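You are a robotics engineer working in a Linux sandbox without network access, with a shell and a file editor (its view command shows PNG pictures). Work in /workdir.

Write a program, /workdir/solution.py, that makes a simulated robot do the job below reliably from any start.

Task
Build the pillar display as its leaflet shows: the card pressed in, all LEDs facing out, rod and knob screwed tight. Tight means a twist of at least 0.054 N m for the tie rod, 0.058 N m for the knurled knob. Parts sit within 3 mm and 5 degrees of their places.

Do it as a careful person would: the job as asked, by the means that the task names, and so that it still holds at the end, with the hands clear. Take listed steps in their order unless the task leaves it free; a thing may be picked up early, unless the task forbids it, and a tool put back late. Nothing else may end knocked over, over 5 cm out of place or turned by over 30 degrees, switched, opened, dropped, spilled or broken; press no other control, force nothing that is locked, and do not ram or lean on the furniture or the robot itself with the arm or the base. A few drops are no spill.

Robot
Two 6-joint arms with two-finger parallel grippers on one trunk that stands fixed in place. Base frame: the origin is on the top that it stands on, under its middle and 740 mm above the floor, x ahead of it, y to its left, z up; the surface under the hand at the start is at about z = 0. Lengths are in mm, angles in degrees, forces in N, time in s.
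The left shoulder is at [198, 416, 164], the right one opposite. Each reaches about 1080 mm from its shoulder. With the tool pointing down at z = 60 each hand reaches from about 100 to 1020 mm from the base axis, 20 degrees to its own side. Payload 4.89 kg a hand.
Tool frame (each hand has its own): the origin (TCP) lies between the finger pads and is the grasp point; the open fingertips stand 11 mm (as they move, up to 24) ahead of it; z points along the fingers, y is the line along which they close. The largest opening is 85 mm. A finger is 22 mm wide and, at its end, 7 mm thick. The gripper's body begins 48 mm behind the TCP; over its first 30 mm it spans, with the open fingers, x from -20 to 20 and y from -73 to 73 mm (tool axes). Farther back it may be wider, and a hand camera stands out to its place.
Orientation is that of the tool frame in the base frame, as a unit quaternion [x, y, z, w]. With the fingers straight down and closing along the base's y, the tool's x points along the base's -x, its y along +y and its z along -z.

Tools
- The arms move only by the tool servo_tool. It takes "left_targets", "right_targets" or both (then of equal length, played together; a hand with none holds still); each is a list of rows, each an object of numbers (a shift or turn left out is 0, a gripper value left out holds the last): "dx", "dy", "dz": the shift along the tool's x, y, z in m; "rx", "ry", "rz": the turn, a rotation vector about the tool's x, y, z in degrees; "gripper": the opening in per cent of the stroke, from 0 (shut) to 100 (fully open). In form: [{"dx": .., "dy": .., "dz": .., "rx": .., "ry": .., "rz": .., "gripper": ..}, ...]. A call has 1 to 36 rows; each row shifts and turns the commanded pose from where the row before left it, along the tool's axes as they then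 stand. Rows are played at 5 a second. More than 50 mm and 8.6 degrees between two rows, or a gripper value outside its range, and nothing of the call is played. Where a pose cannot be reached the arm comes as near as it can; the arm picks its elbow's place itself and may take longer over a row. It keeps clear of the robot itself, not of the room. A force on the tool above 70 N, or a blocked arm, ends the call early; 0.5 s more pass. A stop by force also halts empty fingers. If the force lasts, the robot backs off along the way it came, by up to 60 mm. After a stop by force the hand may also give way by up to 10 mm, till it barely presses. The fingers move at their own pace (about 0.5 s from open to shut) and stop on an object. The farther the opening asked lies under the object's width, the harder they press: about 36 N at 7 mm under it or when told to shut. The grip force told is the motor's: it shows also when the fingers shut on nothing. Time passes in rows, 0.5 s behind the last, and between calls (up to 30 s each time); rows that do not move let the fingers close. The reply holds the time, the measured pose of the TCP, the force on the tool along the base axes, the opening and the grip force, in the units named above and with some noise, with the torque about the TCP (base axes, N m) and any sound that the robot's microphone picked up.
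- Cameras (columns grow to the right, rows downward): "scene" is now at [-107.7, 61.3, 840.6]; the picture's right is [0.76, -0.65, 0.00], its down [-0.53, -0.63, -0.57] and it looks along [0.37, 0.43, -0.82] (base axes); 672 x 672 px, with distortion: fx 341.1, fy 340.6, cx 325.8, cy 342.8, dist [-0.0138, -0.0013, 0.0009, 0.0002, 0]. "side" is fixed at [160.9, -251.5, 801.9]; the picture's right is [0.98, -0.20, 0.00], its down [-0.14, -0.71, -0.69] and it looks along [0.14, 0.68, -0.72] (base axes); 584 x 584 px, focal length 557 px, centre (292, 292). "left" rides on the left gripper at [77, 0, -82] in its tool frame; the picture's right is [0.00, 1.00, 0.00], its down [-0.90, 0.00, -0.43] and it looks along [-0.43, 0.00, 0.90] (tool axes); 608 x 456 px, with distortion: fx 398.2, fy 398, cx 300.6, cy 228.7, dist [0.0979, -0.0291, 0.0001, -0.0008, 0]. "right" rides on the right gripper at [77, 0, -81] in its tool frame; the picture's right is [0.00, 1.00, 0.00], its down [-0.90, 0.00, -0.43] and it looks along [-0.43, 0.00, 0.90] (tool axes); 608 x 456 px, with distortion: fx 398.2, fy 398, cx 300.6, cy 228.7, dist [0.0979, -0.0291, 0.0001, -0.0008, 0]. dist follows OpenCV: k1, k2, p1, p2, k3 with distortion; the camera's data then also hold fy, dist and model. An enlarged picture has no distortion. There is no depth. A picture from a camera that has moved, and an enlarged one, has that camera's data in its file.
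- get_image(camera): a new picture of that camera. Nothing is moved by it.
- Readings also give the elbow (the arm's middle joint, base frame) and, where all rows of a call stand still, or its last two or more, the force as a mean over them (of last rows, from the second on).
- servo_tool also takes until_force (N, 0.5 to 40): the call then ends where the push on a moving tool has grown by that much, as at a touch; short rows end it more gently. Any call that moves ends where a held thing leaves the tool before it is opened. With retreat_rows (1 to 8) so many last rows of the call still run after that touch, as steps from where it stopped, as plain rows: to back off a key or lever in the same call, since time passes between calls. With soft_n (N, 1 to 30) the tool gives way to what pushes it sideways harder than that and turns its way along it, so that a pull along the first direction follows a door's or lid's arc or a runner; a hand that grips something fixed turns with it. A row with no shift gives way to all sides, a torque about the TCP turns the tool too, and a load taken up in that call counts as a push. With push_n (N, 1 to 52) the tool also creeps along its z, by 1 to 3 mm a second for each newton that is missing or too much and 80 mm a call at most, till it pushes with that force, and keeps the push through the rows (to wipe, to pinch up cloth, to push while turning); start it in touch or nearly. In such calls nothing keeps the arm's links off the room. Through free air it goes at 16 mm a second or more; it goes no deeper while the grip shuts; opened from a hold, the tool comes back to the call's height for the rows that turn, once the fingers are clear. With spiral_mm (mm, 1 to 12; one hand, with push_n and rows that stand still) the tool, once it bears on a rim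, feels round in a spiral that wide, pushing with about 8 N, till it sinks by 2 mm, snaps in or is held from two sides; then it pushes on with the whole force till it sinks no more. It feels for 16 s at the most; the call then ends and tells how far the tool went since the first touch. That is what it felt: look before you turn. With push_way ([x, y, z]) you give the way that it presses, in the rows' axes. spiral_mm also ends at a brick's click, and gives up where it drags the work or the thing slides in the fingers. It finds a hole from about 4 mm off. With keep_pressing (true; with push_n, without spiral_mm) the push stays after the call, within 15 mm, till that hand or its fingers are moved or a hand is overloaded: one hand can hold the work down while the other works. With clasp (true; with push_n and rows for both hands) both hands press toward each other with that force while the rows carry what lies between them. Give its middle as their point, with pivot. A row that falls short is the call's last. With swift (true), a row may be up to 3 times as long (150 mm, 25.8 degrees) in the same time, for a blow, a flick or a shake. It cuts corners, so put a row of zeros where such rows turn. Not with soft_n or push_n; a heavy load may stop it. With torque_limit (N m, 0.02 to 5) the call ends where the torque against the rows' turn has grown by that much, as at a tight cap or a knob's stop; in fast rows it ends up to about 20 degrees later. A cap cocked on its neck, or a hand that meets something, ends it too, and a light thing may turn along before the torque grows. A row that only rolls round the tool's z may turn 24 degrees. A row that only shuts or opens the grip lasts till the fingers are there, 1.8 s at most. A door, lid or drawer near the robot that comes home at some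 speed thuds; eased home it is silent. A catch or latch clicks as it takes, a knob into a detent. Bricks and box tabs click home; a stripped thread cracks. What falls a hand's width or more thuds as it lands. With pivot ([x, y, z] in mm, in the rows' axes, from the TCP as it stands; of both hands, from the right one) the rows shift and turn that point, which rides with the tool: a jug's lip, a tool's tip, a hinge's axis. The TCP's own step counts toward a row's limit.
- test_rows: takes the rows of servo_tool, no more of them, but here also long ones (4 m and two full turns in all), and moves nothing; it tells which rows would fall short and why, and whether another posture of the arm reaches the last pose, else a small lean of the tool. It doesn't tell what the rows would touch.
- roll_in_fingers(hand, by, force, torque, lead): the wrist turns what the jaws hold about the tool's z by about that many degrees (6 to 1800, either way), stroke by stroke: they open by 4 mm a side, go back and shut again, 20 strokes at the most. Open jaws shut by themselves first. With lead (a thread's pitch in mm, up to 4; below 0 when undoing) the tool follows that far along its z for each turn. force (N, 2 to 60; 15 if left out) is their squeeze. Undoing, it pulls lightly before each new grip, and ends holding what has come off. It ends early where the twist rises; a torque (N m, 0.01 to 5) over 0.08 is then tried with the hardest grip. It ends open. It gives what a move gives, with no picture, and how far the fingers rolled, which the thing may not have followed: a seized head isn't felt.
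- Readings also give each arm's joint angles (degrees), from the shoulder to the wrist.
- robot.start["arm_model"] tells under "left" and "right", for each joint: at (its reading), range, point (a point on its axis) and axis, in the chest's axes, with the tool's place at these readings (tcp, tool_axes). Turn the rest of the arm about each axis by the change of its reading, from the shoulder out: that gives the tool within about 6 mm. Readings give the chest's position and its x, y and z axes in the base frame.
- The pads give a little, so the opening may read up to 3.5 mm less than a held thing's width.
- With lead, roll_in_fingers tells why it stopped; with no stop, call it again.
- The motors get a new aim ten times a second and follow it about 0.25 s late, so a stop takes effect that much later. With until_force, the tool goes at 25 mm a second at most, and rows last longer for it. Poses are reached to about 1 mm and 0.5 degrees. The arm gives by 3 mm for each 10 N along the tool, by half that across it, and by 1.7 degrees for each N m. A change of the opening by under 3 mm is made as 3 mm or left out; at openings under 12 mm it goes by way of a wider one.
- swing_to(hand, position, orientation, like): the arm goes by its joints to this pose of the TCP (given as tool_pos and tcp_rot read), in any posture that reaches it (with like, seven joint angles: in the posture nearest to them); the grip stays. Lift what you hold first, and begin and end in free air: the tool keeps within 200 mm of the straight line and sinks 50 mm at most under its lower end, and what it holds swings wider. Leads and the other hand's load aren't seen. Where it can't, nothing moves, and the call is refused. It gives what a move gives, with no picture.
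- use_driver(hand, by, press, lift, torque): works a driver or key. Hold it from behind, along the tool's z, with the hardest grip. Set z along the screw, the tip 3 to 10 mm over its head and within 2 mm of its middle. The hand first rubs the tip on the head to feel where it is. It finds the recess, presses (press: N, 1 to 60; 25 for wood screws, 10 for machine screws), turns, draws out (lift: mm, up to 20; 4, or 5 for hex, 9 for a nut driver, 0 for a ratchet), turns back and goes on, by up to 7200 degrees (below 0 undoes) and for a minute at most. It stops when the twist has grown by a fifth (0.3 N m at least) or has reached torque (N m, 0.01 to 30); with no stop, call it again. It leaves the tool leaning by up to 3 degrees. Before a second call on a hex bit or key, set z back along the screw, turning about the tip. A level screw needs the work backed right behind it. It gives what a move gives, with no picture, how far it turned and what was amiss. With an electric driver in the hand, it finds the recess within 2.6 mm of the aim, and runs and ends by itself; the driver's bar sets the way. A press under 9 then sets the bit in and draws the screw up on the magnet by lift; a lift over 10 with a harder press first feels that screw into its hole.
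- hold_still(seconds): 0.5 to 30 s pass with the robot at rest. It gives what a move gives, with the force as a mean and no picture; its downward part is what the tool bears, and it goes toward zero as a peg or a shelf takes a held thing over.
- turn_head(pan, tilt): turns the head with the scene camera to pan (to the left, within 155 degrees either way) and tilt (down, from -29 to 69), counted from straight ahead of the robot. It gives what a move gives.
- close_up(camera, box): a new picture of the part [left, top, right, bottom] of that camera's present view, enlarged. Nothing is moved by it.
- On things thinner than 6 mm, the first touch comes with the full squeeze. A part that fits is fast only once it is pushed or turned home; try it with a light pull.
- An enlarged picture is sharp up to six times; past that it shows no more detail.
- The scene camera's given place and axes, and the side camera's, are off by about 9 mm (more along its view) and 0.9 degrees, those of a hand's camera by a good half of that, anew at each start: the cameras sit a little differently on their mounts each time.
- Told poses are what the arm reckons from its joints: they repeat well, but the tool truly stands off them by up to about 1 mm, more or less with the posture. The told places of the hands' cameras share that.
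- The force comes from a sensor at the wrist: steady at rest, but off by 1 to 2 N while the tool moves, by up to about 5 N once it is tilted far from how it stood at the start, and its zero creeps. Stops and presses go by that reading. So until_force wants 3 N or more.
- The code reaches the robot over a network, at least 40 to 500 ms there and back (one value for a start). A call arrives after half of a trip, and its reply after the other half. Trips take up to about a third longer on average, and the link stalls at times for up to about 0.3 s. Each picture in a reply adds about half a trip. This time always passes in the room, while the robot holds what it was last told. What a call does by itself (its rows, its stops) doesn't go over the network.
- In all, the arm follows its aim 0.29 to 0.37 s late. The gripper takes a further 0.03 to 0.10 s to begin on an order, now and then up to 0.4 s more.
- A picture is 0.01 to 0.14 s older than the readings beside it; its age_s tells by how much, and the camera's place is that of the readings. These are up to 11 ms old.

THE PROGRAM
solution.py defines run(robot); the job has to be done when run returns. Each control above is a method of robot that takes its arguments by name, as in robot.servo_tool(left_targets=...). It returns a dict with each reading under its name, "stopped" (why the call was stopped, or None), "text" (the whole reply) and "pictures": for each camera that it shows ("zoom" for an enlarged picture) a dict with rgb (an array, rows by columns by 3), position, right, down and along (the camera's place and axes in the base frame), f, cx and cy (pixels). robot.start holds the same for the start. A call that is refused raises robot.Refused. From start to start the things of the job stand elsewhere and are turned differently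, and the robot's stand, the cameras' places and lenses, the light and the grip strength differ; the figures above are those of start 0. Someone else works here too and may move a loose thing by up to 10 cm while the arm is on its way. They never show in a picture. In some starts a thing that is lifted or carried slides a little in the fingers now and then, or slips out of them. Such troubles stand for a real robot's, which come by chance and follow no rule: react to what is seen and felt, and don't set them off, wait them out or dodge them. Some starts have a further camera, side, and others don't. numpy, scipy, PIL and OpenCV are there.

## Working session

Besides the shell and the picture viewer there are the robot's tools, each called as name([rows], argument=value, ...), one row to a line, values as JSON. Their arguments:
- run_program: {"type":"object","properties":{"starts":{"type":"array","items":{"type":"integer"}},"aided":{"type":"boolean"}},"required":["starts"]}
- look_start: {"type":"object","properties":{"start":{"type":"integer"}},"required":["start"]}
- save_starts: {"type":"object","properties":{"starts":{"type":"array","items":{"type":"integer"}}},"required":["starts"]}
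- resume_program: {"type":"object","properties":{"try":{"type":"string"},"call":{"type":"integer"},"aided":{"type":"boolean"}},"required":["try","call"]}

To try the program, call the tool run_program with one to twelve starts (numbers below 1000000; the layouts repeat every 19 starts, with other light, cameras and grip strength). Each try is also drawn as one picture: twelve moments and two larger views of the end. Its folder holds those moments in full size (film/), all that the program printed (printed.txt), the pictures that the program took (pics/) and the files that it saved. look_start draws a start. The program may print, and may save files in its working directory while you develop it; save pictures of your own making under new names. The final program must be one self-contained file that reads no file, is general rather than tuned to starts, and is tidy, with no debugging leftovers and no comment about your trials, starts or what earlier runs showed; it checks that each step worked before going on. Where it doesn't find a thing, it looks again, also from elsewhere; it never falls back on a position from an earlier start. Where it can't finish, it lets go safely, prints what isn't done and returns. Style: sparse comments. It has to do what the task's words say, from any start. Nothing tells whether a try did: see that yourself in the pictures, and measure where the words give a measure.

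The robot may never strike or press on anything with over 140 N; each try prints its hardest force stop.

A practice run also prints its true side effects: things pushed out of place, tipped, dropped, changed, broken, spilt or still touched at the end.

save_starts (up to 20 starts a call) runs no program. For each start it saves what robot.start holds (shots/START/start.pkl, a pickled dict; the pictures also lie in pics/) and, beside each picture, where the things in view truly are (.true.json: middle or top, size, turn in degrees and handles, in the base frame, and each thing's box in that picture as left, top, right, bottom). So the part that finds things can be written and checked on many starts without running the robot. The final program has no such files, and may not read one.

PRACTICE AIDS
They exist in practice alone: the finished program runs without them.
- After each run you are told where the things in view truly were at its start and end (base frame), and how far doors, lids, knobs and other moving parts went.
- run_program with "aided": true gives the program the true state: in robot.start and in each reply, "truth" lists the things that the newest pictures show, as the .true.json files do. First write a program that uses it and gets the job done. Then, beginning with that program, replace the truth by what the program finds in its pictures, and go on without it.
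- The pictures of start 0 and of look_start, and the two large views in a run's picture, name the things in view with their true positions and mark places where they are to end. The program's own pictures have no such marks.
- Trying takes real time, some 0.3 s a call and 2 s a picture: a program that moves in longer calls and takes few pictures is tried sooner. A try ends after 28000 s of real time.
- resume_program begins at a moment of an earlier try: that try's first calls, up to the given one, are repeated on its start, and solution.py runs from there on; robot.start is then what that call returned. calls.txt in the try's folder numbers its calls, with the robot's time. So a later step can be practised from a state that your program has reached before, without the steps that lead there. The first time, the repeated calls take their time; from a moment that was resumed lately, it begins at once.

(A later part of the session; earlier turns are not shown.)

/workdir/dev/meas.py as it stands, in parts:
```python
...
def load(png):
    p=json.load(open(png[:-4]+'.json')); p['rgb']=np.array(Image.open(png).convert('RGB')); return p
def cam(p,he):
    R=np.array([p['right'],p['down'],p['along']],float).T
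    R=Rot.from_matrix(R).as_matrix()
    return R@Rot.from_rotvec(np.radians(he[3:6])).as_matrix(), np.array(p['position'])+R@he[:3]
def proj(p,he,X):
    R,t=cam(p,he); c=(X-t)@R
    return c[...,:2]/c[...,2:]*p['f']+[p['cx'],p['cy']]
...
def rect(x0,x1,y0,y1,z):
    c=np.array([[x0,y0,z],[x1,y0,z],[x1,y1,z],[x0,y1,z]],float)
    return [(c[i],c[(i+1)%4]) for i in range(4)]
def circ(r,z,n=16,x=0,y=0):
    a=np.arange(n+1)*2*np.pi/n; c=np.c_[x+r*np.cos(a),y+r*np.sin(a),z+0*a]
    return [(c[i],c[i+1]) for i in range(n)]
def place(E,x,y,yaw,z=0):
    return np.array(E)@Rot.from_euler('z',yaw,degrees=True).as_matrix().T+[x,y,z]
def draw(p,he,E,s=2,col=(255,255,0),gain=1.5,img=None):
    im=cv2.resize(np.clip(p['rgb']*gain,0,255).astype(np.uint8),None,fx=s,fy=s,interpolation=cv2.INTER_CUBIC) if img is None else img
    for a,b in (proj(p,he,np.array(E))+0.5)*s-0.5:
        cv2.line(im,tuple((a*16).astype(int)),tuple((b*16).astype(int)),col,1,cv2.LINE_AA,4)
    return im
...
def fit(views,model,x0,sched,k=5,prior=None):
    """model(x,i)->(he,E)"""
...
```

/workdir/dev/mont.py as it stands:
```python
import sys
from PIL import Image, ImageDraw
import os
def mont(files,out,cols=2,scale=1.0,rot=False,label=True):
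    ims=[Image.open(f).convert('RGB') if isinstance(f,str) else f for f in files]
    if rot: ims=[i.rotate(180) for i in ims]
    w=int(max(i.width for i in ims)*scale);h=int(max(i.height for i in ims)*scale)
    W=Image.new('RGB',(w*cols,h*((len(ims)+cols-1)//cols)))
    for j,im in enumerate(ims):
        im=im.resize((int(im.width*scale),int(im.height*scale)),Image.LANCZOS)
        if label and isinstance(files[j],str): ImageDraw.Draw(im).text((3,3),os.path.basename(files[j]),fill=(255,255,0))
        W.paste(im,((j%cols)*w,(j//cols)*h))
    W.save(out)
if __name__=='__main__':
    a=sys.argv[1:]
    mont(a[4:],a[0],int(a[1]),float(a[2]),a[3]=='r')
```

View /tmp/a.png

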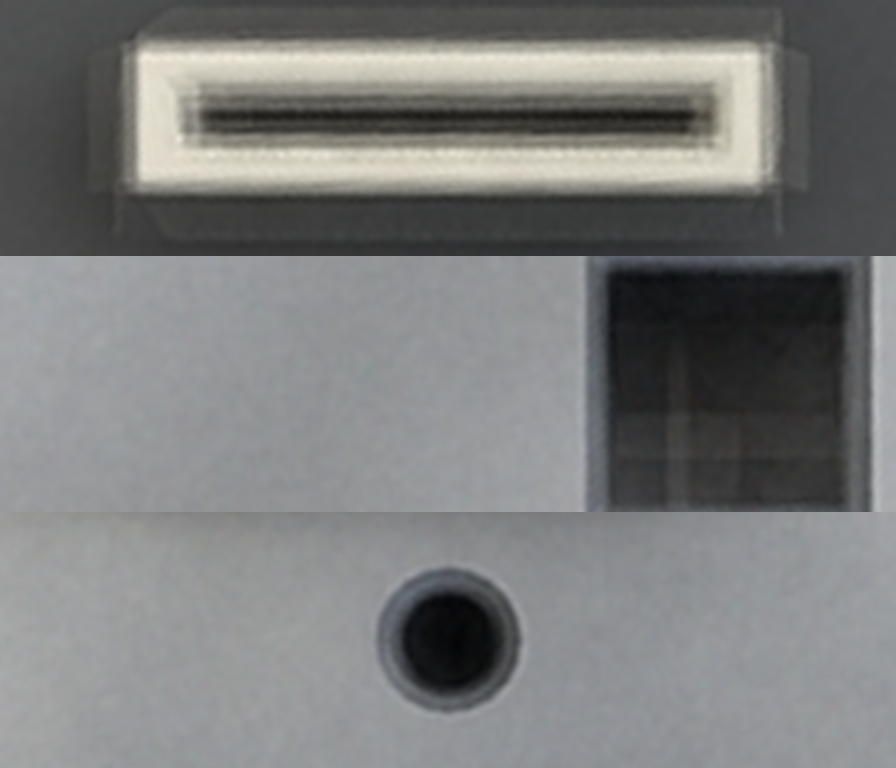

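```bash
cd /workdir; cat > dev/m3.py <<'E'
import sys; sys.path.insert(0,'dev')
from meas import *
np.set_printoptions(precision=2,suppress=True,linewidth=150)
S=pickle.load(open('runs/005_start4/shots.pkl','rb')); V=[s[2] for s in S if s[0].startswith('base')]
def m0(x,i): return x[:6],place(rect(-65,65,-65,65,32),*x[6:9])
x=fit(V,m0,[0]*6+[349,54,-154],[(30,0),(12,0),(5,0),(2,0)],k=20); print(x)
def vis(E,he,i,pose):
    # keep bottom edges facing the camera
    R,t=cam(V[i],he); out=[]
    for a,b in place(E,*pose):
        n=np.cross(b-a,[0,0,1]); n/=np.linalg.norm(n)
        out.append((t-a)@n>8)
    return np.array(out)
pose0=x[6:9].copy(); he0=x[:6].copy()
def m(x,i):
    h,s,w,sl,y0,y1,zt,il,iw=x[9:18]
    E=rect(-65,65,-65,65,h)+rect(-sl,sl,y0,y1,zt)+rect(-il,il,16-iw,16+iw,zt)
    for a in(-s,s):
        for b in(-s,s): E+=rect(a-w,a+w,b-w,b+w,h)
    B=np.array(rect(-sl,sl,y0,y1,h)); E+=list(B[vis(B,he0,i,pose0)])
    B=np.array(rect(-65,65,-65,65,0)); E+=list(B[vis(B,he0,i,pose0)])
    dx=x[18+3*i:21+3*i]
    return x[:6],place(E,x[6]+dx[0],x[7]+dx[1],x[8]+dx[2])
for zt in (42,44):
  xx=fit(V,m,list(x)+[32,37.5,8.9,20,11.5,20.5,zt,17.3,2.3]+[0]*30,[(3,1),(2,1),(2,1),(1.5,1)],k=8,prior=lambda x:x[18:]*3); print(xx[:18]); print(xx[18:].reshape(-1,3).T)
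x=xx
im=draw(V[1],*m(x,1),s=2)
Image.fromarray(im).save('/tmp/a.png')
E
python3 dev/m3.py
```

```text
n 765 median |r| 0.35004427358467505
[   5.64    1.12    8.55   -0.47   -0.35    0.2   348.63   53.6  -154.34]
n 2400 median |r| 0.13486025520467831
[   5.16    0.46    7.95   -0.67   -0.15   -0.5   348.69   53.49 -153.6    32.56   37.56    8.94   20.2    11.7    20.74   42.19   16.71    2.13]
[[-0.05  0.05 -0.04  0.19  0.5  -0.03  0.04 -0.04 -0.21  0.17]
 [-0.    0.18 -0.23 -0.01 -0.    0.03  0.42 -0.01  0.51 -0.14]
 [ 0.02  0.02 -0.   -0.01 -0.01  0.02 -0.01 -0.02 -0.   -0.01]]
n 2356 median |r| 0.12102565996125875
[   5.22    0.31    8.21   -0.69   -0.17   -0.4   348.69   53.46 -153.71   32.38   37.55    8.93   20.05   11.51   20.36   43.02   17.75    1.64]
[[-0.1   0.04 -0.02  0.23  0.51 -0.05  0.1  -0.04 -0.22  0.12]
 [-0.04  0.14 -0.23  0.02 -0.04  0.05  0.43  0.01  0.59 -0.09]
 [ 0.02  0.01  0.01  0.01 -0.02  0.01 -0.01 -0.02 -0.   -0.01]]
```

View /tmp/a.png

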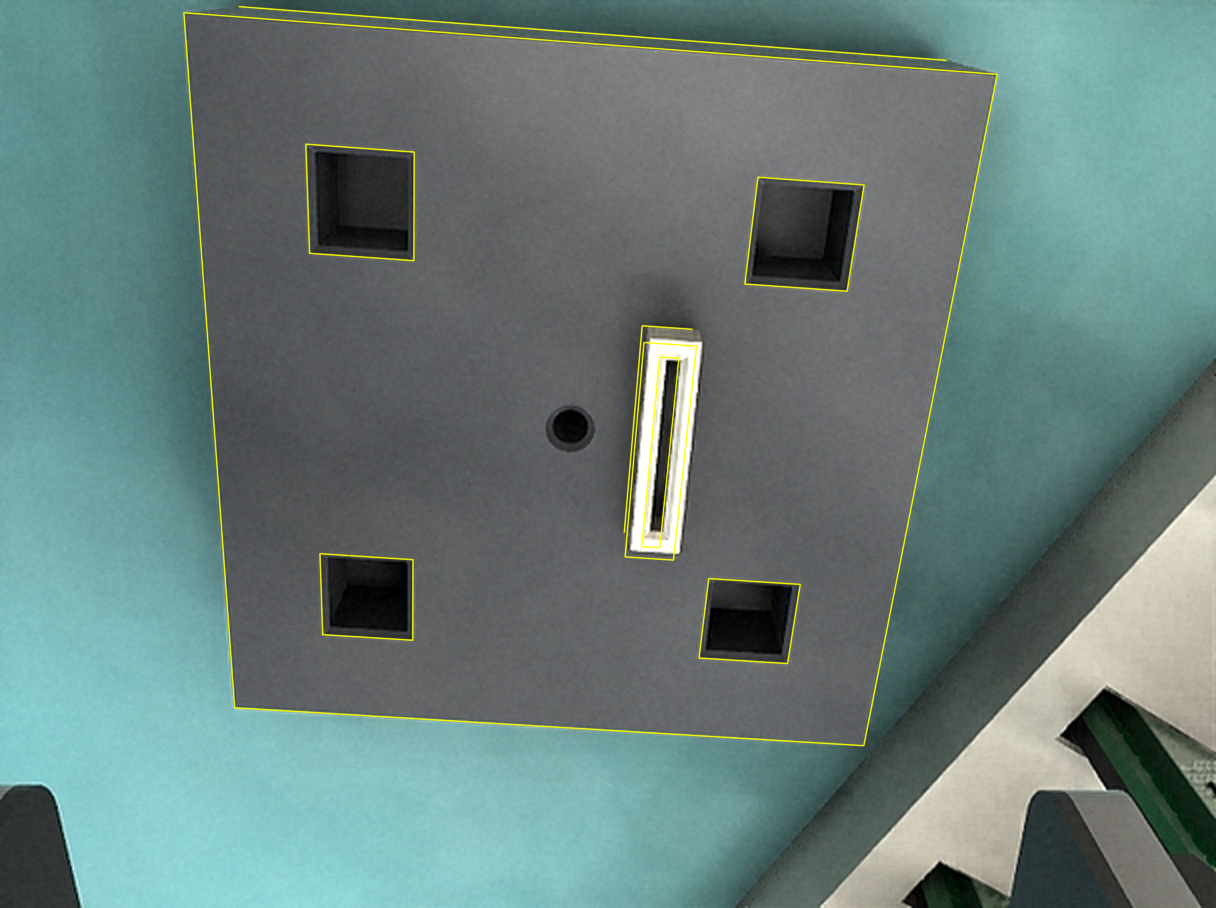

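```bash
cd /workdir; cat > dev/m3.py <<'E'
import sys,glob; sys.path.insert(0,'dev')
from meas import *
np.set_printoptions(precision=2,suppress=True,linewidth=150)
S=pickle.load(open('runs/005_start4/shots.pkl','rb')); V=[s[2] for s in S if s[0].startswith('base')]
V+=[load('runs/003_start4/pics/010_zoom.png'),load('runs/003_start4/pics/011_zoom.png'),load('runs/004_start4/pics/004_zoom.png')]
def m0(x,i): return x[:6],place(rect(-65,65,-65,65,34),*x[6:9])
x=fit(V,m0,[0]*6+[349,54,-154],[(30,0),(12,0),(5,0),(2,0)],k=20); print(x)
def m(x,i):
    h,s,w,sl,y0,y1,il,iw=x[9:17]; zt=42
    E=rect(-65,65,-65,65,h)+rect(-sl,sl,y0,y1,zt)+rect(-il,il,16-iw,16+iw,zt)
    for a in(-s,s):
        for b in(-s,s): E+=rect(a-w,a+w,b-w,b+w,h)
    dx=x[17+3*i:20+3*i]
    return x[:6],place(E,x[6]+dx[0],x[7]+dx[1],x[8]+dx[2])
x=fit(V,m,list(x)+[34,37.5,8.9,20,11.7,20.3,16.7,2.2]+[0]*39,[(3,1),(2,1),(2,1),(1.5,1)],k=8,prior=lambda x:x[17:]*3); print(x[:17]); print(x[17:].reshape(-1,3).T)
np.save('dev/he4.npy',x[:6])
Image.fromarray(draw(V[11],*m(x,11),s=1,gain=1.2)).save('/tmp/a.png')
E
python3 dev/m3.py
```

```text
n 872 median |r| 0.3634968536405778
[   5.75    1.83    6.75   -0.49   -0.33   -0.15  348.62   53.61 -154.01]
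n 2634 median |r| 0.10565907025200931
[   6.07    1.39    5.88   -0.67   -0.4     0.04  348.68   53.58 -154.19   34.94   37.55    8.93   20.08   11.42   20.89   16.23    2.26]
[[-0.03  0.25 -0.16  0.38  0.33 -0.06  0.03 -0.21 -0.08  0.01  0.23  0.28  1.19]
 [ 0.04 -0.01 -0.19  0.03 -0.16  0.14  0.16 -0.03  0.31 -0.37 -0.06  0.02 -0.01]
 [ 0.02  0.02  0.01 -0.   -0.01  0.01 -0.   -0.01 -0.   -0.01  0.02  0.01 -0.12]]
```

View /tmp/a.png

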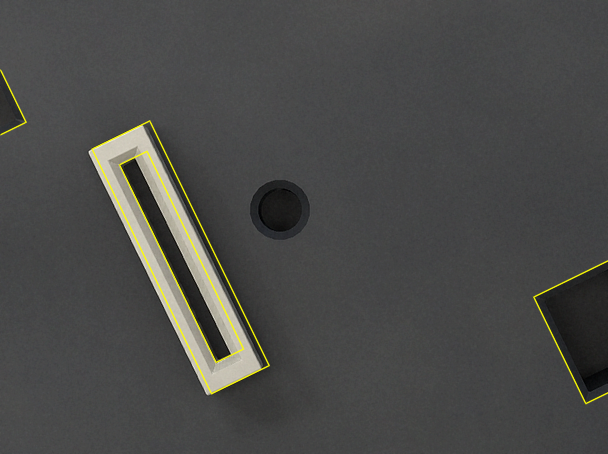

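```bash
cd /workdir; cat >> dev/m3.py <<'E'
import matplotlib; matplotlib.use('Agg'); import matplotlib.pyplot as plt
fig,ax=plt.subplots(3,1,figsize=(12,9))
for i in (1,3,5,7,9,11):
    dx=x[17+3*i:20+3*i]
    for a,(X,Y,t) in zip(ax,[(*np.meshgrid(np.arange(-12,12,.5),np.arange(9,24,.05)),np.arange(9,24,.05)),(*np.meshgrid(np.arange(12,24,.05),np.arange(15.8,16.6,.1)),np.arange(12,24,.05)),(*np.meshgrid(np.arange(-24,-12,.05),np.arange(15.8,16.6,.1)),np.arange(-24,-12,.05))]):
        P=place(np.c_[X.ravel(),Y.ravel(),42+0*X.ravel()],*(x[6:9]+dx))
        u=proj(V[i],x[:6],P).astype(np.float32).reshape(*X.shape,2); im=cv2.remap(V[i]['rgb'],u[...,0],u[...,1],cv2.INTER_CUBIC).astype(float).mean(2)
        c=place(cam(V[i],x[:6])[1]-[x[6],x[7],42],0,0,-x[8])
        a.plot(t,im.mean(1 if im.shape[0]==len(t) else 0),label=str(np.round(c[:2]/c[2],2)))
        a.grid(True)
ax[0].legend(); plt.tight_layout(); plt.savefig('/tmp/a.png',dpi=85)
E
python3 dev/m3.py | tail -1
```

```text
 [ 0.02  0.02  0.01 -0.   -0.01  0.01 -0.   -0.01 -0.   -0.01  0.02  0.01 -0.12]]Traceback (most recent call last):
  File "/workdir/dev/m3.py", line 18, in <module>
    import matplotlib; matplotlib.use('Agg'); import matplotlib.pyplot as plt
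    ^^^^^^^^^^^^^^^^^
ModuleNotFoundError: No module named 'matplotlib'
```

View /tmp/a.png

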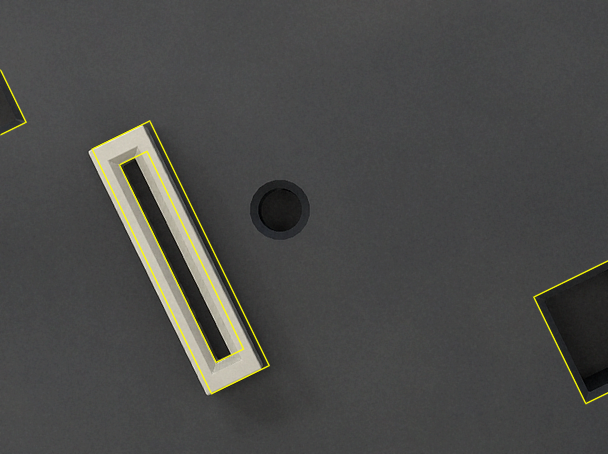

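```bash
cd /workdir; cat >> dev/meas.py <<'E'
def peaks(p,he,a,b,side,pose=(0,0,0),thr=6,step=0.05):
    """gradient peaks along a->b (object frame), averaged over +-side"""
    a,b,side=map(lambda v:np.array(v,float),(a,b,side)); L=np.linalg.norm(b-a); t=np.arange(0,L,step)
    P=a+(b-a)/L*t[:,None,None]+side*np.linspace(-1,1,21)[None,:,None]
    u=proj(p,he,place(P,*pose)).astype(np.float32); im=cv2.remap(p['rgb'].astype(np.float32),u[...,0],u[...,1],cv2.INTER_CUBIC).mean(1)
    from scipy.ndimage import gaussian_filter1d as gf
    d=gf(im,2,axis=0,order=1)/step; g=np.linalg.norm(d,axis=1)/1.73; k=np.argmax(np.abs(b-a))
    return ' '.join(f"{(a+(b-a)/L*t[i])[k]:.2f}({int(g[i]*np.sign(d[i].sum()))})" for i in range(1,len(t)-1) if g[i]>thr and g[i]>=g[i-1] and g[i]>g[i+1])
E
sed -i '/^import matplotlib/,$d' dev/m3.py; cat >> dev/m3.py <<'E'
for i in (1,3,5,7,9,11):
    ps=x[6:9]+x[17+3*i:20+3*i]; c=place(cam(V[i],x[:6])[1]-[x[6],x[7],42],0,0,-x[8]); print(np.round(c[:2]/c[2],2))
    print('   y',peaks(V[i],x[:6],[0,9,42],[0,24,42],[10,0,0],ps,25))
    print('   x',peaks(V[i],x[:6],[-24,16.5,42],[24,16.5,42],[0,.3,0],ps,25))
print(peaks(V[11],x[:6],[-7,0,x[9]],[7,0,x[9]],[0,.5,0],ps,10))
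ps=x[6:9]+x[17+30:20+30]
print(peaks(V[10],x[:6],[25,37.5,x[9]],[50,37.5,x[9]],[0,4,0],ps,8),'|',peaks(V[10],x[:6],[-25,37.5,x[9]],[-50,37.5,x[9]],[0,4,0],ps,8))
E
python3 dev/m3.py | tail -20
```

```text
[-0.37  0.  ]
   y 12.65(273) 13.25(-57) 14.70(-68) 15.25(105) 15.80(-385) 16.40(70) 17.70(-38) 18.30(284) 18.90(-69) 19.60(115) 21.10(75) 21.65(-349) 22.20(69)
   x -21.90(110) -19.75(207) -19.05(-28) -17.35(-28) -16.30(-367) 15.45(-38) 16.10(174) 16.85(-39) 17.85(118) 19.55(50) 20.35(-318) 20.90(82)
[-0.19 -0.32]
   y 9.95(65) 12.20(-34) 12.85(248) 13.50(-34) 14.80(-50) 15.25(59) 15.80(-329) 16.45(41) 17.55(-30) 18.20(265) 18.80(-51) 19.85(95) 21.25(65) 21.85(-297) 22.50(43)
   x -21.15(-42) -20.65(110) -19.90(269) -19.35(-56) -17.25(-60) -16.80(160) -16.35(-512) -15.80(73) -14.80(-29) 15.35(132) 15.75(-87) 16.25(215) 16.90(-37) 17.70(127) 19.70(81) 20.30(-388) 20.80(98)
[ 0.18 -0.32]
   y 9.90(81) 12.20(-44) 12.80(291) 13.40(-52) 14.75(-71) 15.20(80) 15.70(-345) 16.35(45) 17.55(-33) 18.15(269) 18.70(-47) 19.80(108) 21.20(69) 21.80(-320) 22.40(50)
   x -20.75(-57) -20.15(341) -19.55(-61) -17.55(-33) -16.75(46) -16.15(-281) -15.60(38) -15.20(-77) -4.75(25) 10.25(-25) 15.65(-47) 16.25(311) 16.85(-103) 17.40(188) 17.95(-31) 19.45(37) 19.95(-172) 20.65(-197) 21.15(41)
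[ 0.37 -0.  ]
   y 11.50(-26) 12.05(71) 12.65(235) 13.25(-49) 14.75(-54) 15.30(99) 15.80(-402) 16.40(64) 17.75(-44) 18.25(303) 18.95(-74) 19.55(94) 21.15(64) 21.70(-388) 22.20(82)
   x -20.95(-60) -20.30(239) -19.60(-60) -16.90(56) -16.15(-236) -15.55(39) -13.25(-55) 15.55(-26) 16.30(318) 16.75(-53) 17.35(129) 19.40(70) 19.90(-202) 20.55(41) 21.90(-146)
[0.19 0.32]
   y 11.80(-44) 12.35(326) 12.90(-55) 14.45(-26) 15.35(45) 15.85(-281) 16.40(38) 17.50(-56) 18.35(282) 18.85(-72) 19.35(104) 20.90(30) 21.40(-199) 21.95(32) 23.05(-130)
   x -20.75(-77) -20.20(366) -19.65(-70) -17.70(-25) -16.80(42) -16.25(-253) -15.65(31) -15.15(-50) -13.65(-30) 5.35(-25) 15.75(-57) 16.25(251) 16.85(-57) 17.35(113) 19.50(41) 19.95(-155) 20.65(-235) 21.10(57)
[-0.01 -0.01]
   y 12.15(164) 12.60(305) 14.65(-62) 15.50(43) 15.75(-490) 16.05(43) 17.80(45) 18.00(-33) 18.25(382) 19.55(139) 21.30(25) 21.60(-470) 21.90(47)
   x -20.05(361) -17.50(-42) -17.00(-26) -16.25(-286) 15.80(47) 16.25(316) 17.55(183) 19.80(38) 20.10(-463) 20.40(34)
-4.55(-83) -3.30(-82) 2.85(-36) 3.20(65) 4.45(131) 4.75(-16)
28.10(10) 28.60(-61) 29.10(10) 29.70(-9) 42.45(-49) 43.00(10) 45.05(44) 45.95(-14) 46.45(94) 46.95(-16) | -28.10(16) -28.60(-90) -29.15(15) -29.75(-21) -44.65(-9) -45.10(73) -45.65(-12) -46.50(17)
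```

```bash
cd /workdir; cat > dev/m4.py <<'E'
import sys,glob; sys.path.insert(0,'dev')
from meas import *
np.set_printoptions(precision=2,suppress=True,linewidth=150)
S=pickle.load(open('runs/005_start4/shots.pkl','rb')); V=[s[2] for s in S if s[0].startswith('base')]
V+=[load('runs/003_start4/pics/010_zoom.png'),load('runs/004_start4/pics/004_zoom.png')]
def m(x,i):
    E=rect(-65,65,-65,65,34)
    for a in(-37.5,37.5):
        for b in(-37.5,37.5): E+=rect(a-8.95,a+8.95,b-8.95,b+8.95,34)
    return x[:6],place(E,*(x[6:9]+x[9+3*i:12+3*i]))
x=fit(V,m,[6,1.4,6.8,-.67,-.4,0,348.7,53.6,-154.2]+[0]*36,[(6,0),(3,0),(2,0)],k=8,prior=lambda x:x[9:]*3); print(x[:9]); he=x[:6]; np.save('dev/he4.npy',he)
a,b,c=[load(f'runs/{n}_zoom.png') for n in ('003_start4/pics/014','003_start4/pics/018','004_start4/pics/025')]
h=fit([a],lambda x,i:(he,place(rect(-80,80,-55,55,28),x[0],x[1],x[2],x[3])),[255,273,-91,0],[(10,0),(3,0)],k=30); print('holder',h); H=h[:3]
for y in (-32,32):
    print('z28 y',y,peaks(a,he,[-82,y+6.5,28],[82,y+6.5,28],[0,.3,0],H,50,.1))
print('z28 card x',peaks(a,he,[30,33,28],[82,33,28],[0,.3,0],H,30,.1))
print('z28 rod x',peaks(a,he,[30,-32,28],[82,-32,28],[0,.3,0],H,30,.1))
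for xx in (-50,6,42,52): print('z28 x',xx,peaks(a,he,[xx,-58,28],[xx,58,28],[.3,0,0],H,50,.1))
print('post top x',peaks(a,he,[-14,-32-5,145],[14,-32-5,145],[0,.5,0],H,30))
print('post top x mid',peaks(a,he,[-14,-32,145],[14,-32,145],[0,.5,0],H,30))
print('post top y',peaks(a,he,[5,-45,145],[5,-20,145],[.5,0,0],H,30))
print('post top y mid',peaks(a,he,[0,-45,145],[0,-20,145],[.5,0,0],H,30))
d,e,f,g=[load(f'runs/004_start4/pics/{n}_zoom.png') for n in ('004','006','009','013')]
k=fit([d],lambda x,i:(he,place(rect(-50,50,-105,105,28),x[0],x[1],x[2],x[3])),[318,-106,-92,0],[(10,0),(3,0)],k=30); print('rack',k); K=k[:3]
print('mod y',peaks(e,he,[0,15,124],[0,40,124],[10,0,0],K,15))
for y in (23,27.5,31): print('mod x',y,peaks(e,he,[-40,y,124],[40,y,124],[0,.4,0],K,25))
print('slot y',peaks(e,he,[33,10,28],[33,40,28],[.5,0,0],K,25)); print('slot x',peaks(e,he,[-45,21,28],[45,21,28],[0,.2,0],K,55))
cp=load('runs/004_start4/pics/020_zoom.png')
q=fit([cp],lambda x,i:(he,place(rect(-49.5,49.5,-49.5,49.5,x[3])+rect(-x[4],x[4],-x[4],x[4],26),*x[:3])),[135,-257,144,12,18],[(12,0),(6,0),(3,1),(2,1)],k=30); print('cap',q)
im1=draw(cp,he,place(rect(-49.5,49.5,-49.5,49.5,q[3])+rect(-49.5,49.5,-49.5,49.5,0)+rect(-q[4],q[4],-q[4],q[4],26)+rect(-q[4],q[4],-q[4],q[4],q[3])+circ(3.5,26),*q[:3]),1,gain=1.2)
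E=[]
for z in (4,28,120,130,140,150,162): E+=circ(6 if z<135 else 3,z,12,53+0.0*z,-34)
im2=draw(b,he,place(E+rect(35,75,31,33,63)+rect(-7.5,7.5,-39.5,-24.5,145),*H),1,gain=1.1)
Image.fromarray(np.hstack([im1,im2])).save('/tmp/a.png')
E
python3 dev/m4.py
```

```text
n 1843 median |r| 0.09268813522360007
[   5.89    1.09    7.02   -0.68   -0.37    0.01  348.72   53.53 -154.15]
n 117 median |r| 0.09974632346589979
holder [254.36 272.61 -91.29  -0.26]
z28 y -32 -79.90(111) -46.40(-75) -45.60(112) -9.40(-89) -8.30(-66) -7.70(152) -1.90(-138) 1.50(108) 2.40(59) 8.00(-113) 9.40(153) 50.00(-64) 59.90(86) 79.90(-115)
z28 y 32 -75.90(124) -53.50(55) -46.50(-77) -45.60(89) -8.50(69) -7.20(161) -1.60(-188) 5.10(-68) 6.00(73) 7.40(183) 12.90(-158) 14.20(69) 46.70(239) 74.40(-199) 74.90(97) 80.00(-108)
z28 card x 33.00(-96) 33.90(-46) 34.60(38) 37.30(33) 43.70(-30) 46.80(295) 47.40(-35) 74.40(-233) 75.00(61) 78.80(39) 80.00(-162)
z28 rod x 47.00(-104) 47.70(55) 62.60(-45) 63.20(121) 79.90(-108)
z28 x -50 -55.00(88) -36.20(-89) -22.50(89) 22.50(-67) 23.40(51) 35.90(71) 54.90(-89)
z28 x 6 -55.20(138) -44.40(-166) -22.60(89) 22.50(-111) 23.50(64) 35.50(-67) 41.70(144) 52.50(-69)
z28 x 42 -55.00(102) 29.60(-104) 55.00(-98)
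z28 x 52 -54.90(116) -24.50(91) 29.40(-50) 30.10(100) 32.20(169) 34.50(-178) 37.60(194) 39.10(-176) 54.90(-107)
post top x -7.10(-31) -6.75(238) -6.30(-37) -3.45(62) -3.10(-261) -2.65(47) 1.50(-40) 1.95(34) 2.50(-38) 2.90(356) 3.20(-87) 6.10(35) 6.50(-288) 6.85(75) 7.40(-40)
post top x mid -7.90(31) -7.50(-229) -4.00(-78) -3.70(437) -3.35(-42) 3.00(67) 3.35(-266) 3.80(45) 6.65(97)
post top y -39.10(-54) -38.75(243) -38.30(-43) -35.50(44) -35.10(-202) -29.75(-77) -29.15(360) -28.80(-50) -25.50(-226)
post top y mid -35.60(227) -35.20(-36) -28.55(-260) -28.20(33)
n 118 median |r| 0.08767002674647353
rack [ 315.51 -106.56  -92.31    7.11]
mod y 15.80(-224) 16.45(107) 17.25(41) 20.00(25) 20.40(-33) 20.75(36) 21.05(-15) 22.35(-238) 23.10(120) 27.45(-147) 28.35(22) 28.90(141) 30.15(-147) 30.85(-41) 31.55(19) 32.50(122) 34.05(-116) 35.25(191)
mod x 23 -38.05(-33) -37.75(289) -30.95(30) -30.65(-296) -30.15(49) 27.95(-27) 28.25(434) 28.55(-31) 31.90(30) 32.20(-263) 32.45(31) 35.95(-336)
mod x 27.5 -37.75(242) -34.00(-63) -30.65(-127) -30.15(53) 28.25(143) 31.00(58) 31.35(51) 31.95(104) 32.20(-265) 32.50(31) 35.80(-340)
mod x 31 -37.70(217) -34.40(-90) -30.00(-37) -26.05(-139) 23.25(45) 23.60(210) 27.45(45) 31.95(164) 32.20(-290) 35.65(-344)
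slot y 20.80(39) 21.15(-173) 22.10(-144) 25.05(134) 26.00(-54) 26.55(49) 27.25(-62) 28.15(61) 28.55(-56) 29.70(72) 30.00(-52) 30.55(-225) 31.65(101) 37.90(-135) 39.85(69)
slot x 
n 196 median |r| 0.16171331383883492
cap [ 134.85 -257.11  143.64   11.99   17.07]
```

View /tmp/a.png

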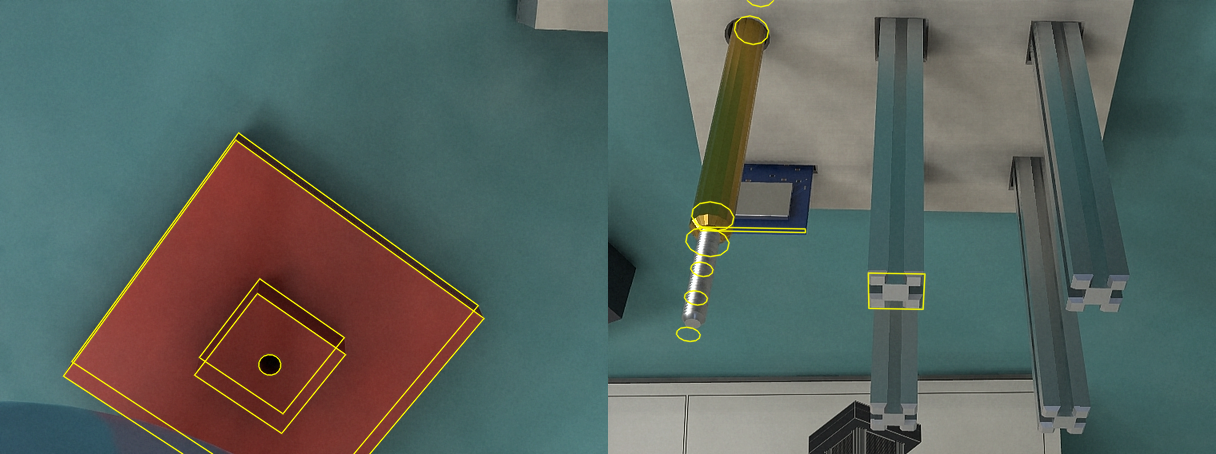

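```bash
cd /workdir; cat > dev/base1.py <<'E'
import numpy as np, pickle, math
from scipy.spatial.transform import Rotation as Rot
from PIL import Image
np.set_printoptions(precision=2,suppress=True,linewidth=170)
def down(yaw, pitch=0.0):
    return Rot.from_euler('z', yaw, degrees=True) * Rot.from_quat([0, 1, 0, 0]) * Rot.from_euler('y', pitch, degrees=True)
def at(P,x,y,z):
    return Rot.from_euler('z',P[2],degrees=True).apply([x,y,z])+[P[0],P[1],0]
BASE=(348.72,53.53,-154.15); HOLD=(254.36,272.61,-91.29); RACK=(317.9,-105.9,-92.0); CAP=(134.85,-257.11,143.64)
OFF={'left':np.array([0.25,-0.62,0]),'right':np.zeros(3)}
class Dev:
    def __init__(s, robot):
        s.r=robot; s.last=robot.start; s.shots=[]
        if 'left_tool_pos' not in s.last: s.last=robot.hold_still(seconds=0.5)
    def pose(s,h):
        return np.array(s.last[h+'_tool_pos'])+OFF[h], Rot.from_quat(s.last[h+'_tcp_rot'])
    def go(s,h,p,R=None,step=40,fine=False,**kw):
        p0,R0=s.pose(h); p=np.array(p,float); R=R0 if R is None else R
        rv=(R0.inv()*R).as_rotvec()
        n=max(1,int(math.ceil(max(np.linalg.norm(p-p0)/step,np.degrees(np.linalg.norm(rv))/8))))
        rows=[];Rc=R0
        for i in range(n):
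            d=Rc.inv().apply((p-p0)/n)/1000; w=np.degrees(rv/n)
            rows.append(dict(dx=d[0],dy=d[1],dz=d[2],rx=w[0],ry=w[1],rz=w[2]))
            Rc=Rc*Rot.from_rotvec(rv/n)
        s.do(h,rows+[{}],**kw)
        if fine: s.go(h,p,R); print('  err',s.pose(h)[0]-p,np.degrees((s.pose(h)[1]*R.inv()).as_rotvec()))
    def do(s,h,rows,**kw):
        s.last=s.r.servo_tool(**{h+'_targets':rows},**kw)
        if s.last['stopped']: print('STOP',s.last['stopped'])
    def grip(s,h,w):
        s.do(h,[dict(gripper=w/0.852)]); s.show(h,f'grip {w}')
    def show(s,h,tag=''):
        L=s.last; std={'stopped','text','time_s','pictures','chest position','chest axes','head pan, tilt'}
        ex={k:v for k,v in L.items() if k not in std and not any(k.endswith(e) for e in('tool_pos','tcp_rot','wrist_force','wrist_torque','gripper_width','grasp_force','joint angles','elbow',"tool's z of"))}
        print(tag,'t',L['time_s'],s.pose(h)[0],'F',L[h+'_wrist_force'],'M',L[h+'_wrist_torque'],'w',L[h+'_gripper_width'],L[h+'_grasp_force'],ex or '')
    def snap(s,h,name,c=(304,228),w=608):
        r=s.r.close_up(camera=h,box=[c[0]-w/2,c[1]-w*3/8,c[0]+w/2,c[1]+w*3/8]); p=r['pictures']['zoom']
        Image.fromarray(p['rgb']).save(name+'.png'); p=dict(p,state={k:v for k,v in s.last.items() if k!='pictures'}); pickle.dump(p,open(name+'.pkl','wb'))
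    def spy(s,h,name,X,w):
        p,R=s.pose(h); c=R.inv().apply(np.array(X)-p)-[76.85,0,-81.8]
        z=c@[-0.43,0,0.9027]; u=np.array([c[1],c@[-0.9027,0,-0.43]])/z*398+[300.6,228.7]
        s.snap(h,name,u,w/z*398)
SPY=([380,-260,300],Rot.from_euler('z',90,degrees=True)*down(0,-45))
E
cat dev/base1.py > solution.py; cat >> solution.py <<'E'
def run(robot):
    d=Dev(robot); h='left'
    d.go('right',*SPY)
    yaw=HOLD[2]
    d.go(h,at(HOLD,55,32,250),down(yaw)); d.grip(h,25)
    d.go(h,at(HOLD,55,32.4,100),down(yaw),fine=True); d.snap(h,'card_pre',(290,260),300)
    d.go(h,at(HOLD,55,32.4,61),down(yaw),step=15); d.show(h)
    d.grip(h,0); d.snap(h,'card_grip',(290,300),300)
    d.go(h,at(HOLD,55,32.4,100),step=10); d.show(h,'lifted')
    d.go(h,at(HOLD,55,32.4,250)); d.go(h,[370,20,250],down(0)); d.show(h)
    d.snap(h,'card_hand',(290,300),200); d.spy('right','card_spy0',[370,20,225],110)
    d.go(h,[370,20,250],down(-90)); d.spy('right','card_spy1',[370,20,225],110)
    yaw=BASE[2]+180
    d.go(h,at(BASE,0,17,150),down(yaw)); d.go(h,at(BASE,0,17,103),down(yaw),fine=True); d.snap(h,'card_over',(290,280),260)
    d.last=robot.hold_still(seconds=0.6); d.show(h)
    for i in range(13):
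        d.do(h,[dict(dz=0.0015),{},{}]); d.show(h,f'in {i}')
    d.spy('right','card_spy2',at(BASE,0,17,60),140); d.snap(h,'card_in',(290,280),260)
E
```

```text
(no output)
```

run_program(starts=[4])

```text
start 4: the program ran to its end; ended at 56 s after 36 calls; force stops 0; side effects: pillar card is still touched; picture: runs/006_start4/film.png
truly, at the start (base frame, mm): pillar base middle [349.0, 54.0, 21.0], turned -154.0 degrees; corner post middle [224.0, 328.0, 75.0], turned -91.0 degrees; corner post middle [223.0, 273.0, 75.0], turned -91.0 degrees; corner post middle [288.0, 327.0, 75.0], turned -91.0 degrees; corner post middle [287.0, 272.0, 75.0], turned -91.0 degrees; narrow led module middle [237.0, -103.0, 64.0], turned -92.0 degrees; narrow led module middle [291.0, -105.0, 64.0], turned -92.0 degrees; narrow led module middle [345.0, -107.0, 64.0], turned -92.0 degrees; narrow led module middle [399.0, -108.0, 64.0], turned -92.0 degrees; pillar cap middle [135.0, -257.0, 13.0], turned 144.0 degrees; player card middle [286.0, 217.0, 34.0], turned -91.0 degrees; tie rod middle [219.0, 220.0, 83.0], turned -91.0 degrees; knurled knob middle [178.0, -4.0, 9.0], turned -139.0 degrees; pillar leaflet middle [570.0, 154.0, 133.0], turned -88.0 degrees; module holder middle [318.0, -106.0, 14.0], turned -92.0 degrees; post holder middle [255.0, 273.0, 14.0], turned -91.0 degrees
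truly, at the end (base frame, mm): pillar base middle [349.0, 54.0, 21.0], turned -154.0 degrees; corner post middle [224.0, 328.0, 75.0], turned -91.0 degrees; corner post middle [223.0, 273.0, 75.0], turned -91.0 degrees; corner post middle [288.0, 327.0, 75.0], turned -91.0 degrees; corner post middle [287.0, 272.0, 75.0], turned -91.0 degrees; narrow led module middle [237.0, -103.0, 64.0], turned -92.0 degrees; narrow led module middle [291.0, -105.0, 64.0], turned -92.0 degrees; narrow led module middle [345.0, -107.0, 64.0], turned -92.0 degrees; narrow led module middle [399.0, -108.0, 64.0], turned -92.0 degrees; pillar cap middle [135.0, -257.0, 13.0], turned 144.0 degrees; player card middle [357.0, 38.0, 65.0], turned 26.0 degrees; tie rod middle [217.0, 220.0, 83.0], turned -92.0 degrees; knurled knob middle [178.0, -4.0, 9.0], turned -139.0 degrees; module holder middle [318.0, -106.0, 14.0], turned -92.0 degrees; pillar leaflet middle [570.0, 154.0, 133.0], turned -88.0 degrees; post holder middle [255.0, 273.0, 14.0], turned -91.0 degrees
22.5 [370.45  19.18 248.9 ] F [-0.2, -0.2, 0.4] M [0.0, 0.0, -0.02] w 6.8 29.2 
  err [ 0.42  0.35 -0.1 ] [-0.03  0.11 -0.08]
 t 35.9 [356.55  38.48 102.9 ] F [-0.3, -0.7, 0.4] M [0.09, -0.05, 0.01] w 6.8 28.9 {'left_mean force': [-0.3, -0.54, 0.39], 'right_mean force': [1.89, 1.57, 1.58]}
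in 0 t 37.3 [356.75  37.88 102.1 ] F [0.4, -1.4, 0.7] M [-0.09, -0.04, 0.0] w 6.8 29.1 {'left_mean force': [0.3, -1.07, 0.6], 'right_mean force': [1.91, 1.61, 1.57]}
in 1 t 38.8 [356.65  37.98 100.7 ] F [0.6, -0.5, 2.8] M [-0.01, 0.01, 0.01] w 6.8 29.3 {'left_mean force': [0.31, -0.62, 2.75], 'right_mean force': [1.88, 1.55, 1.59]}
in 2 t 40.2 [356.35  37.88 100.2 ] F [1.4, -0.8, 3.8] M [0.07, -0.08, 0.0] w 6.8 28.6 {'left_mean force': [1.37, -0.71, 3.85], 'right_mean force': [1.86, 1.54, 1.52]}
in 3 t 41.7 [356.55  38.08  99.5 ] F [-0.9, -1.5, 6.8] M [-0.04, 0.07, -0.01] w 6.8 28.4 {'left_mean force': [-0.78, -1.51, 6.46], 'right_mean force': [1.88, 1.54, 1.52]}
in 4 t 43.2 [356.55  37.78  99.3 ] F [-2.1, 0.2, 10.1] M [0.1, 0.05, 0.01] w 6.8 28.5 {'left_mean force': [-2.02, 0.32, 10.09], 'right_mean force': [1.87, 1.53, 1.6]}
in 5 t 44.6 [356.45  37.88  99.3 ] F [-3.1, -0.7, 12.8] M [0.04, 0.05, 0.0] w 6.8 29.0 {'left_mean force': [-3.21, -0.96, 12.87], 'right_mean force': [1.89, 1.57, 1.58]}
in 6 t 46.1 [356.65  37.78  97.4 ] F [-2.3, -0.5, 12.5] M [0.0, 0.16, 0.0] w 6.8 28.9 {'left_mean force': [-2.18, -0.39, 12.29], 'right_mean force': [1.9, 1.55, 1.58]}
in 7 t 47.5 [356.65  37.98  94.8 ] F [-2.1, -0.9, 9.4] M [0.01, 0.12, 0.02] w 6.8 27.9 {'left_mean force': [-1.88, -0.11, 9.33], 'right_mean force': [1.87, 1.59, 1.58], 'heard': 'snap'}
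in 8 t 48.9 [356.85  37.78  94.5 ] F [-1.8, 1.7, 12.3] M [0.07, 0.26, 0.03] w 6.8 28.6 {'left_mean force': [-1.8, 1.79, 12.49], 'right_mean force': [1.86, 1.56, 1.58]}
in 9 t 50.3 [356.75  37.98  94.4 ] F [-0.5, 0.3, 15.0] M [-0.03, 0.18, 0.04] w 6.8 28.7 {'left_mean force': [-0.06, 0.51, 15.02], 'right_mean force': [1.88, 1.53, 1.58]}
in 10 t 51.8 [357.05  37.88  94.3 ] F [-1.1, 1.1, 20.6] M [0.0, 0.38, 0.02] w 6.8 28.2 {'left_mean force': [-1.72, 1.92, 20.65], 'right_mean force': [1.85, 1.51, 1.58]}
in 11 t 53.2 [356.95  37.98  94.3 ] F [-1.9, 1.3, 23.1] M [-0.04, 0.29, 0.01] w 6.8 29.1 {'left_mean force': [-1.58, 1.24, 23.0], 'right_mean force': [1.85, 1.48, 1.53]}
in 12 t 54.6 [356.95  37.88  94.3 ] F [-2.6, 2.1, 28.2] M [-0.01, 0.33, 0.01] w 6.8 28.3 {'left_mean force': [-2.67, 1.8, 27.89], 'right_mean force': [1.86, 1.5, 1.57]}
```

```bash
cd /workdir; R=runs/006_start4; head -8 $R/printed.txt; python3 dev/mont.py /tmp/a.png 3 0.85 r $R/card_pre.png $R/card_hand.png $R/card_spy0.png $R/card_spy1.png $R/card_over.png $R/card_spy2.png
```

```text
grip 25 t 8.4 [285.05 216.98 250.  ] F [0.4, -0.3, 0.0] M [0.02, 0.08, 0.0] w 25.2 0.1 {'left_mean force': [0.41, -0.33, 0.12], 'right_mean force': [1.73, 1.62, 1.58]}
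  err [0.44 0.79 0.3 ] [ 0.    0.   -0.17]
 t 13.6 [285.95 216.98  60.7 ] F [0.4, -0.3, 0.6] M [0.01, 0.06, 0.02] w 25.2 0.0 
grip 0 t 14.8 [285.95 216.98  60.8 ] F [0.6, -0.5, 0.6] M [0.07, 0.07, 0.01] w 6.8 28.9 {'left_mean force': [0.42, -0.36, 0.79], 'right_mean force': [1.8, 1.68, 1.61]}
lifted t 17.2 [285.45 216.68 100.  ] F [0.1, -0.1, 0.2] M [-0.01, 0.01, -0.01] w 6.8 28.4 
 t 22.5 [370.45  19.18 248.9 ] F [-0.2, -0.2, 0.4] M [0.0, 0.0, -0.02] w 6.8 29.2 
  err [ 0.42  0.35 -0.1 ] [-0.03  0.11 -0.08]
 t 35.9 [356.55  38.48 102.9 ] F [-0.3, -0.7, 0.4] M [0.09, -0.05, 0.01] w 6.8 28.9 {'left_mean force': [-0.3, -0.54, 0.39], 'right_mean force': [1.89, 1.57, 1.58]}
```

View /tmp/a.png

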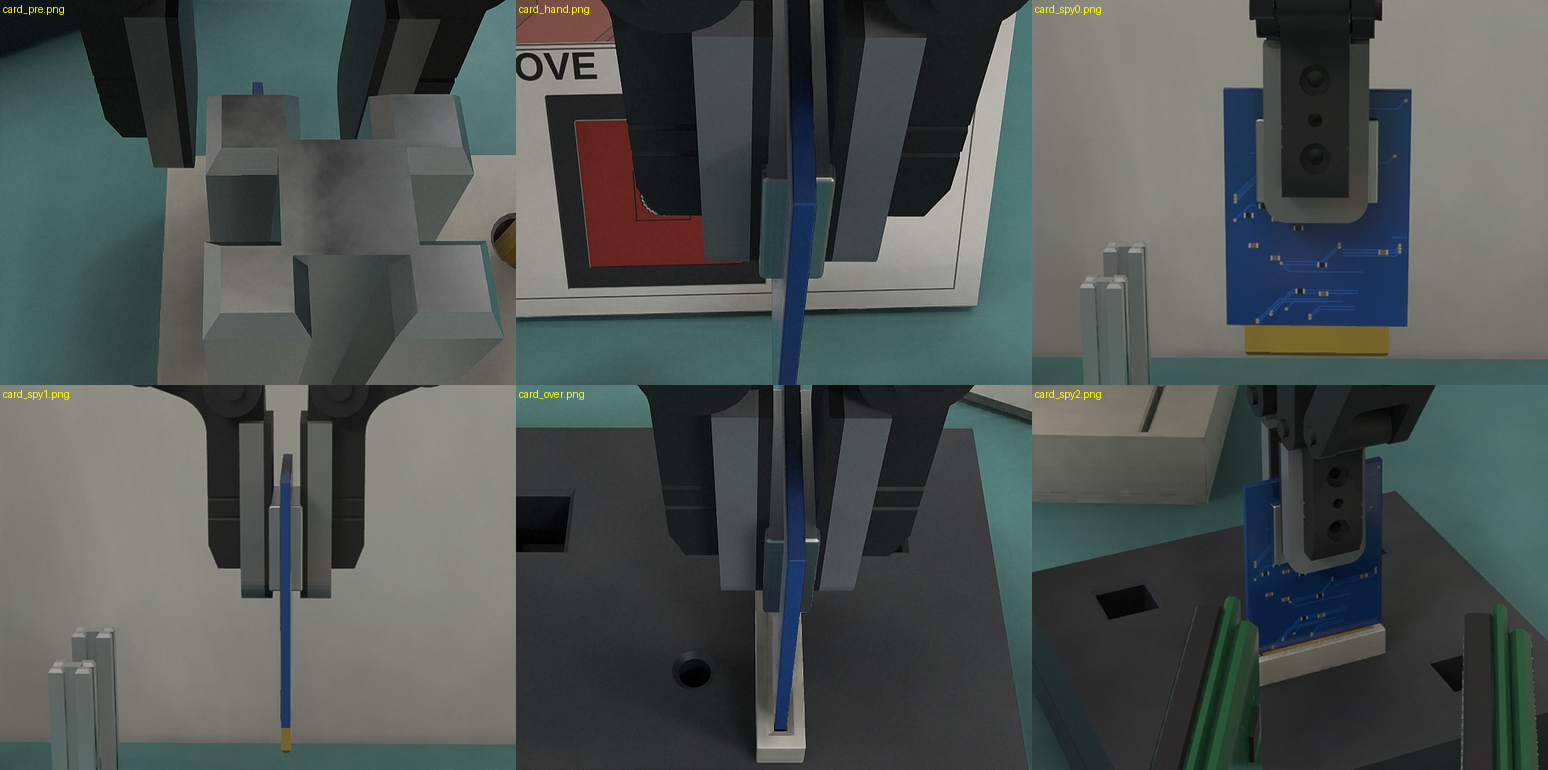

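```bash
cd /workdir; cat dev/base1.py > solution.py; cat >> solution.py <<'E'
def run(robot):
    d=Dev(robot); h='left'
    d.do(h,[dict(dz=-0.008),{}]); d.show(h); d.grip(h,20); d.go(h,d.pose(h)[0]+[0,0,120])
    d.go(h,[370,20,260],down(-90))
    for w in (85,45,20,12):
        d.grip(h,w); d.spy('right',f'hand_y{w}',[370,20,320],300)
    d.go(h,[370,20,260],down(0)); d.spy('right',f'hand_x12',[370,20,320],300)
    p0=d.pose(h)[0]; c=np.zeros(3); out=[]
    for v in [(.3,0,0)]*6+[(-.3,0,0)]*6+[(0,.3,0)]*6+[(0,-.3,0)]*6+[(0,0,.3)]*5+[(0,0,-.3)]*5:
        d.do(h,[dict(dx=-v[0]/1000,dy=v[1]/1000,dz=-v[2]/1000),{}]); c+=v; out.append(f'{c} {d.pose(h)[0]-p0}')
    for i in range(0,len(out),2): print(out[i],'|',out[i+1])
    yaw=HOLD[2]+90
    d.grip(h,28)
    d.go(h,at(HOLD,53,-37,240),down(yaw+180)) if 0 else None
    d.go(h,at(HOLD,53,-37,240),down(yaw)); d.snap(h,'rod_a',(290,260),300)
    d.go(h,at(HOLD,53,-37,240),down(yaw+90)); d.snap(h,'rod_b',(290,260),300)
E
```

```text
(no output)
```

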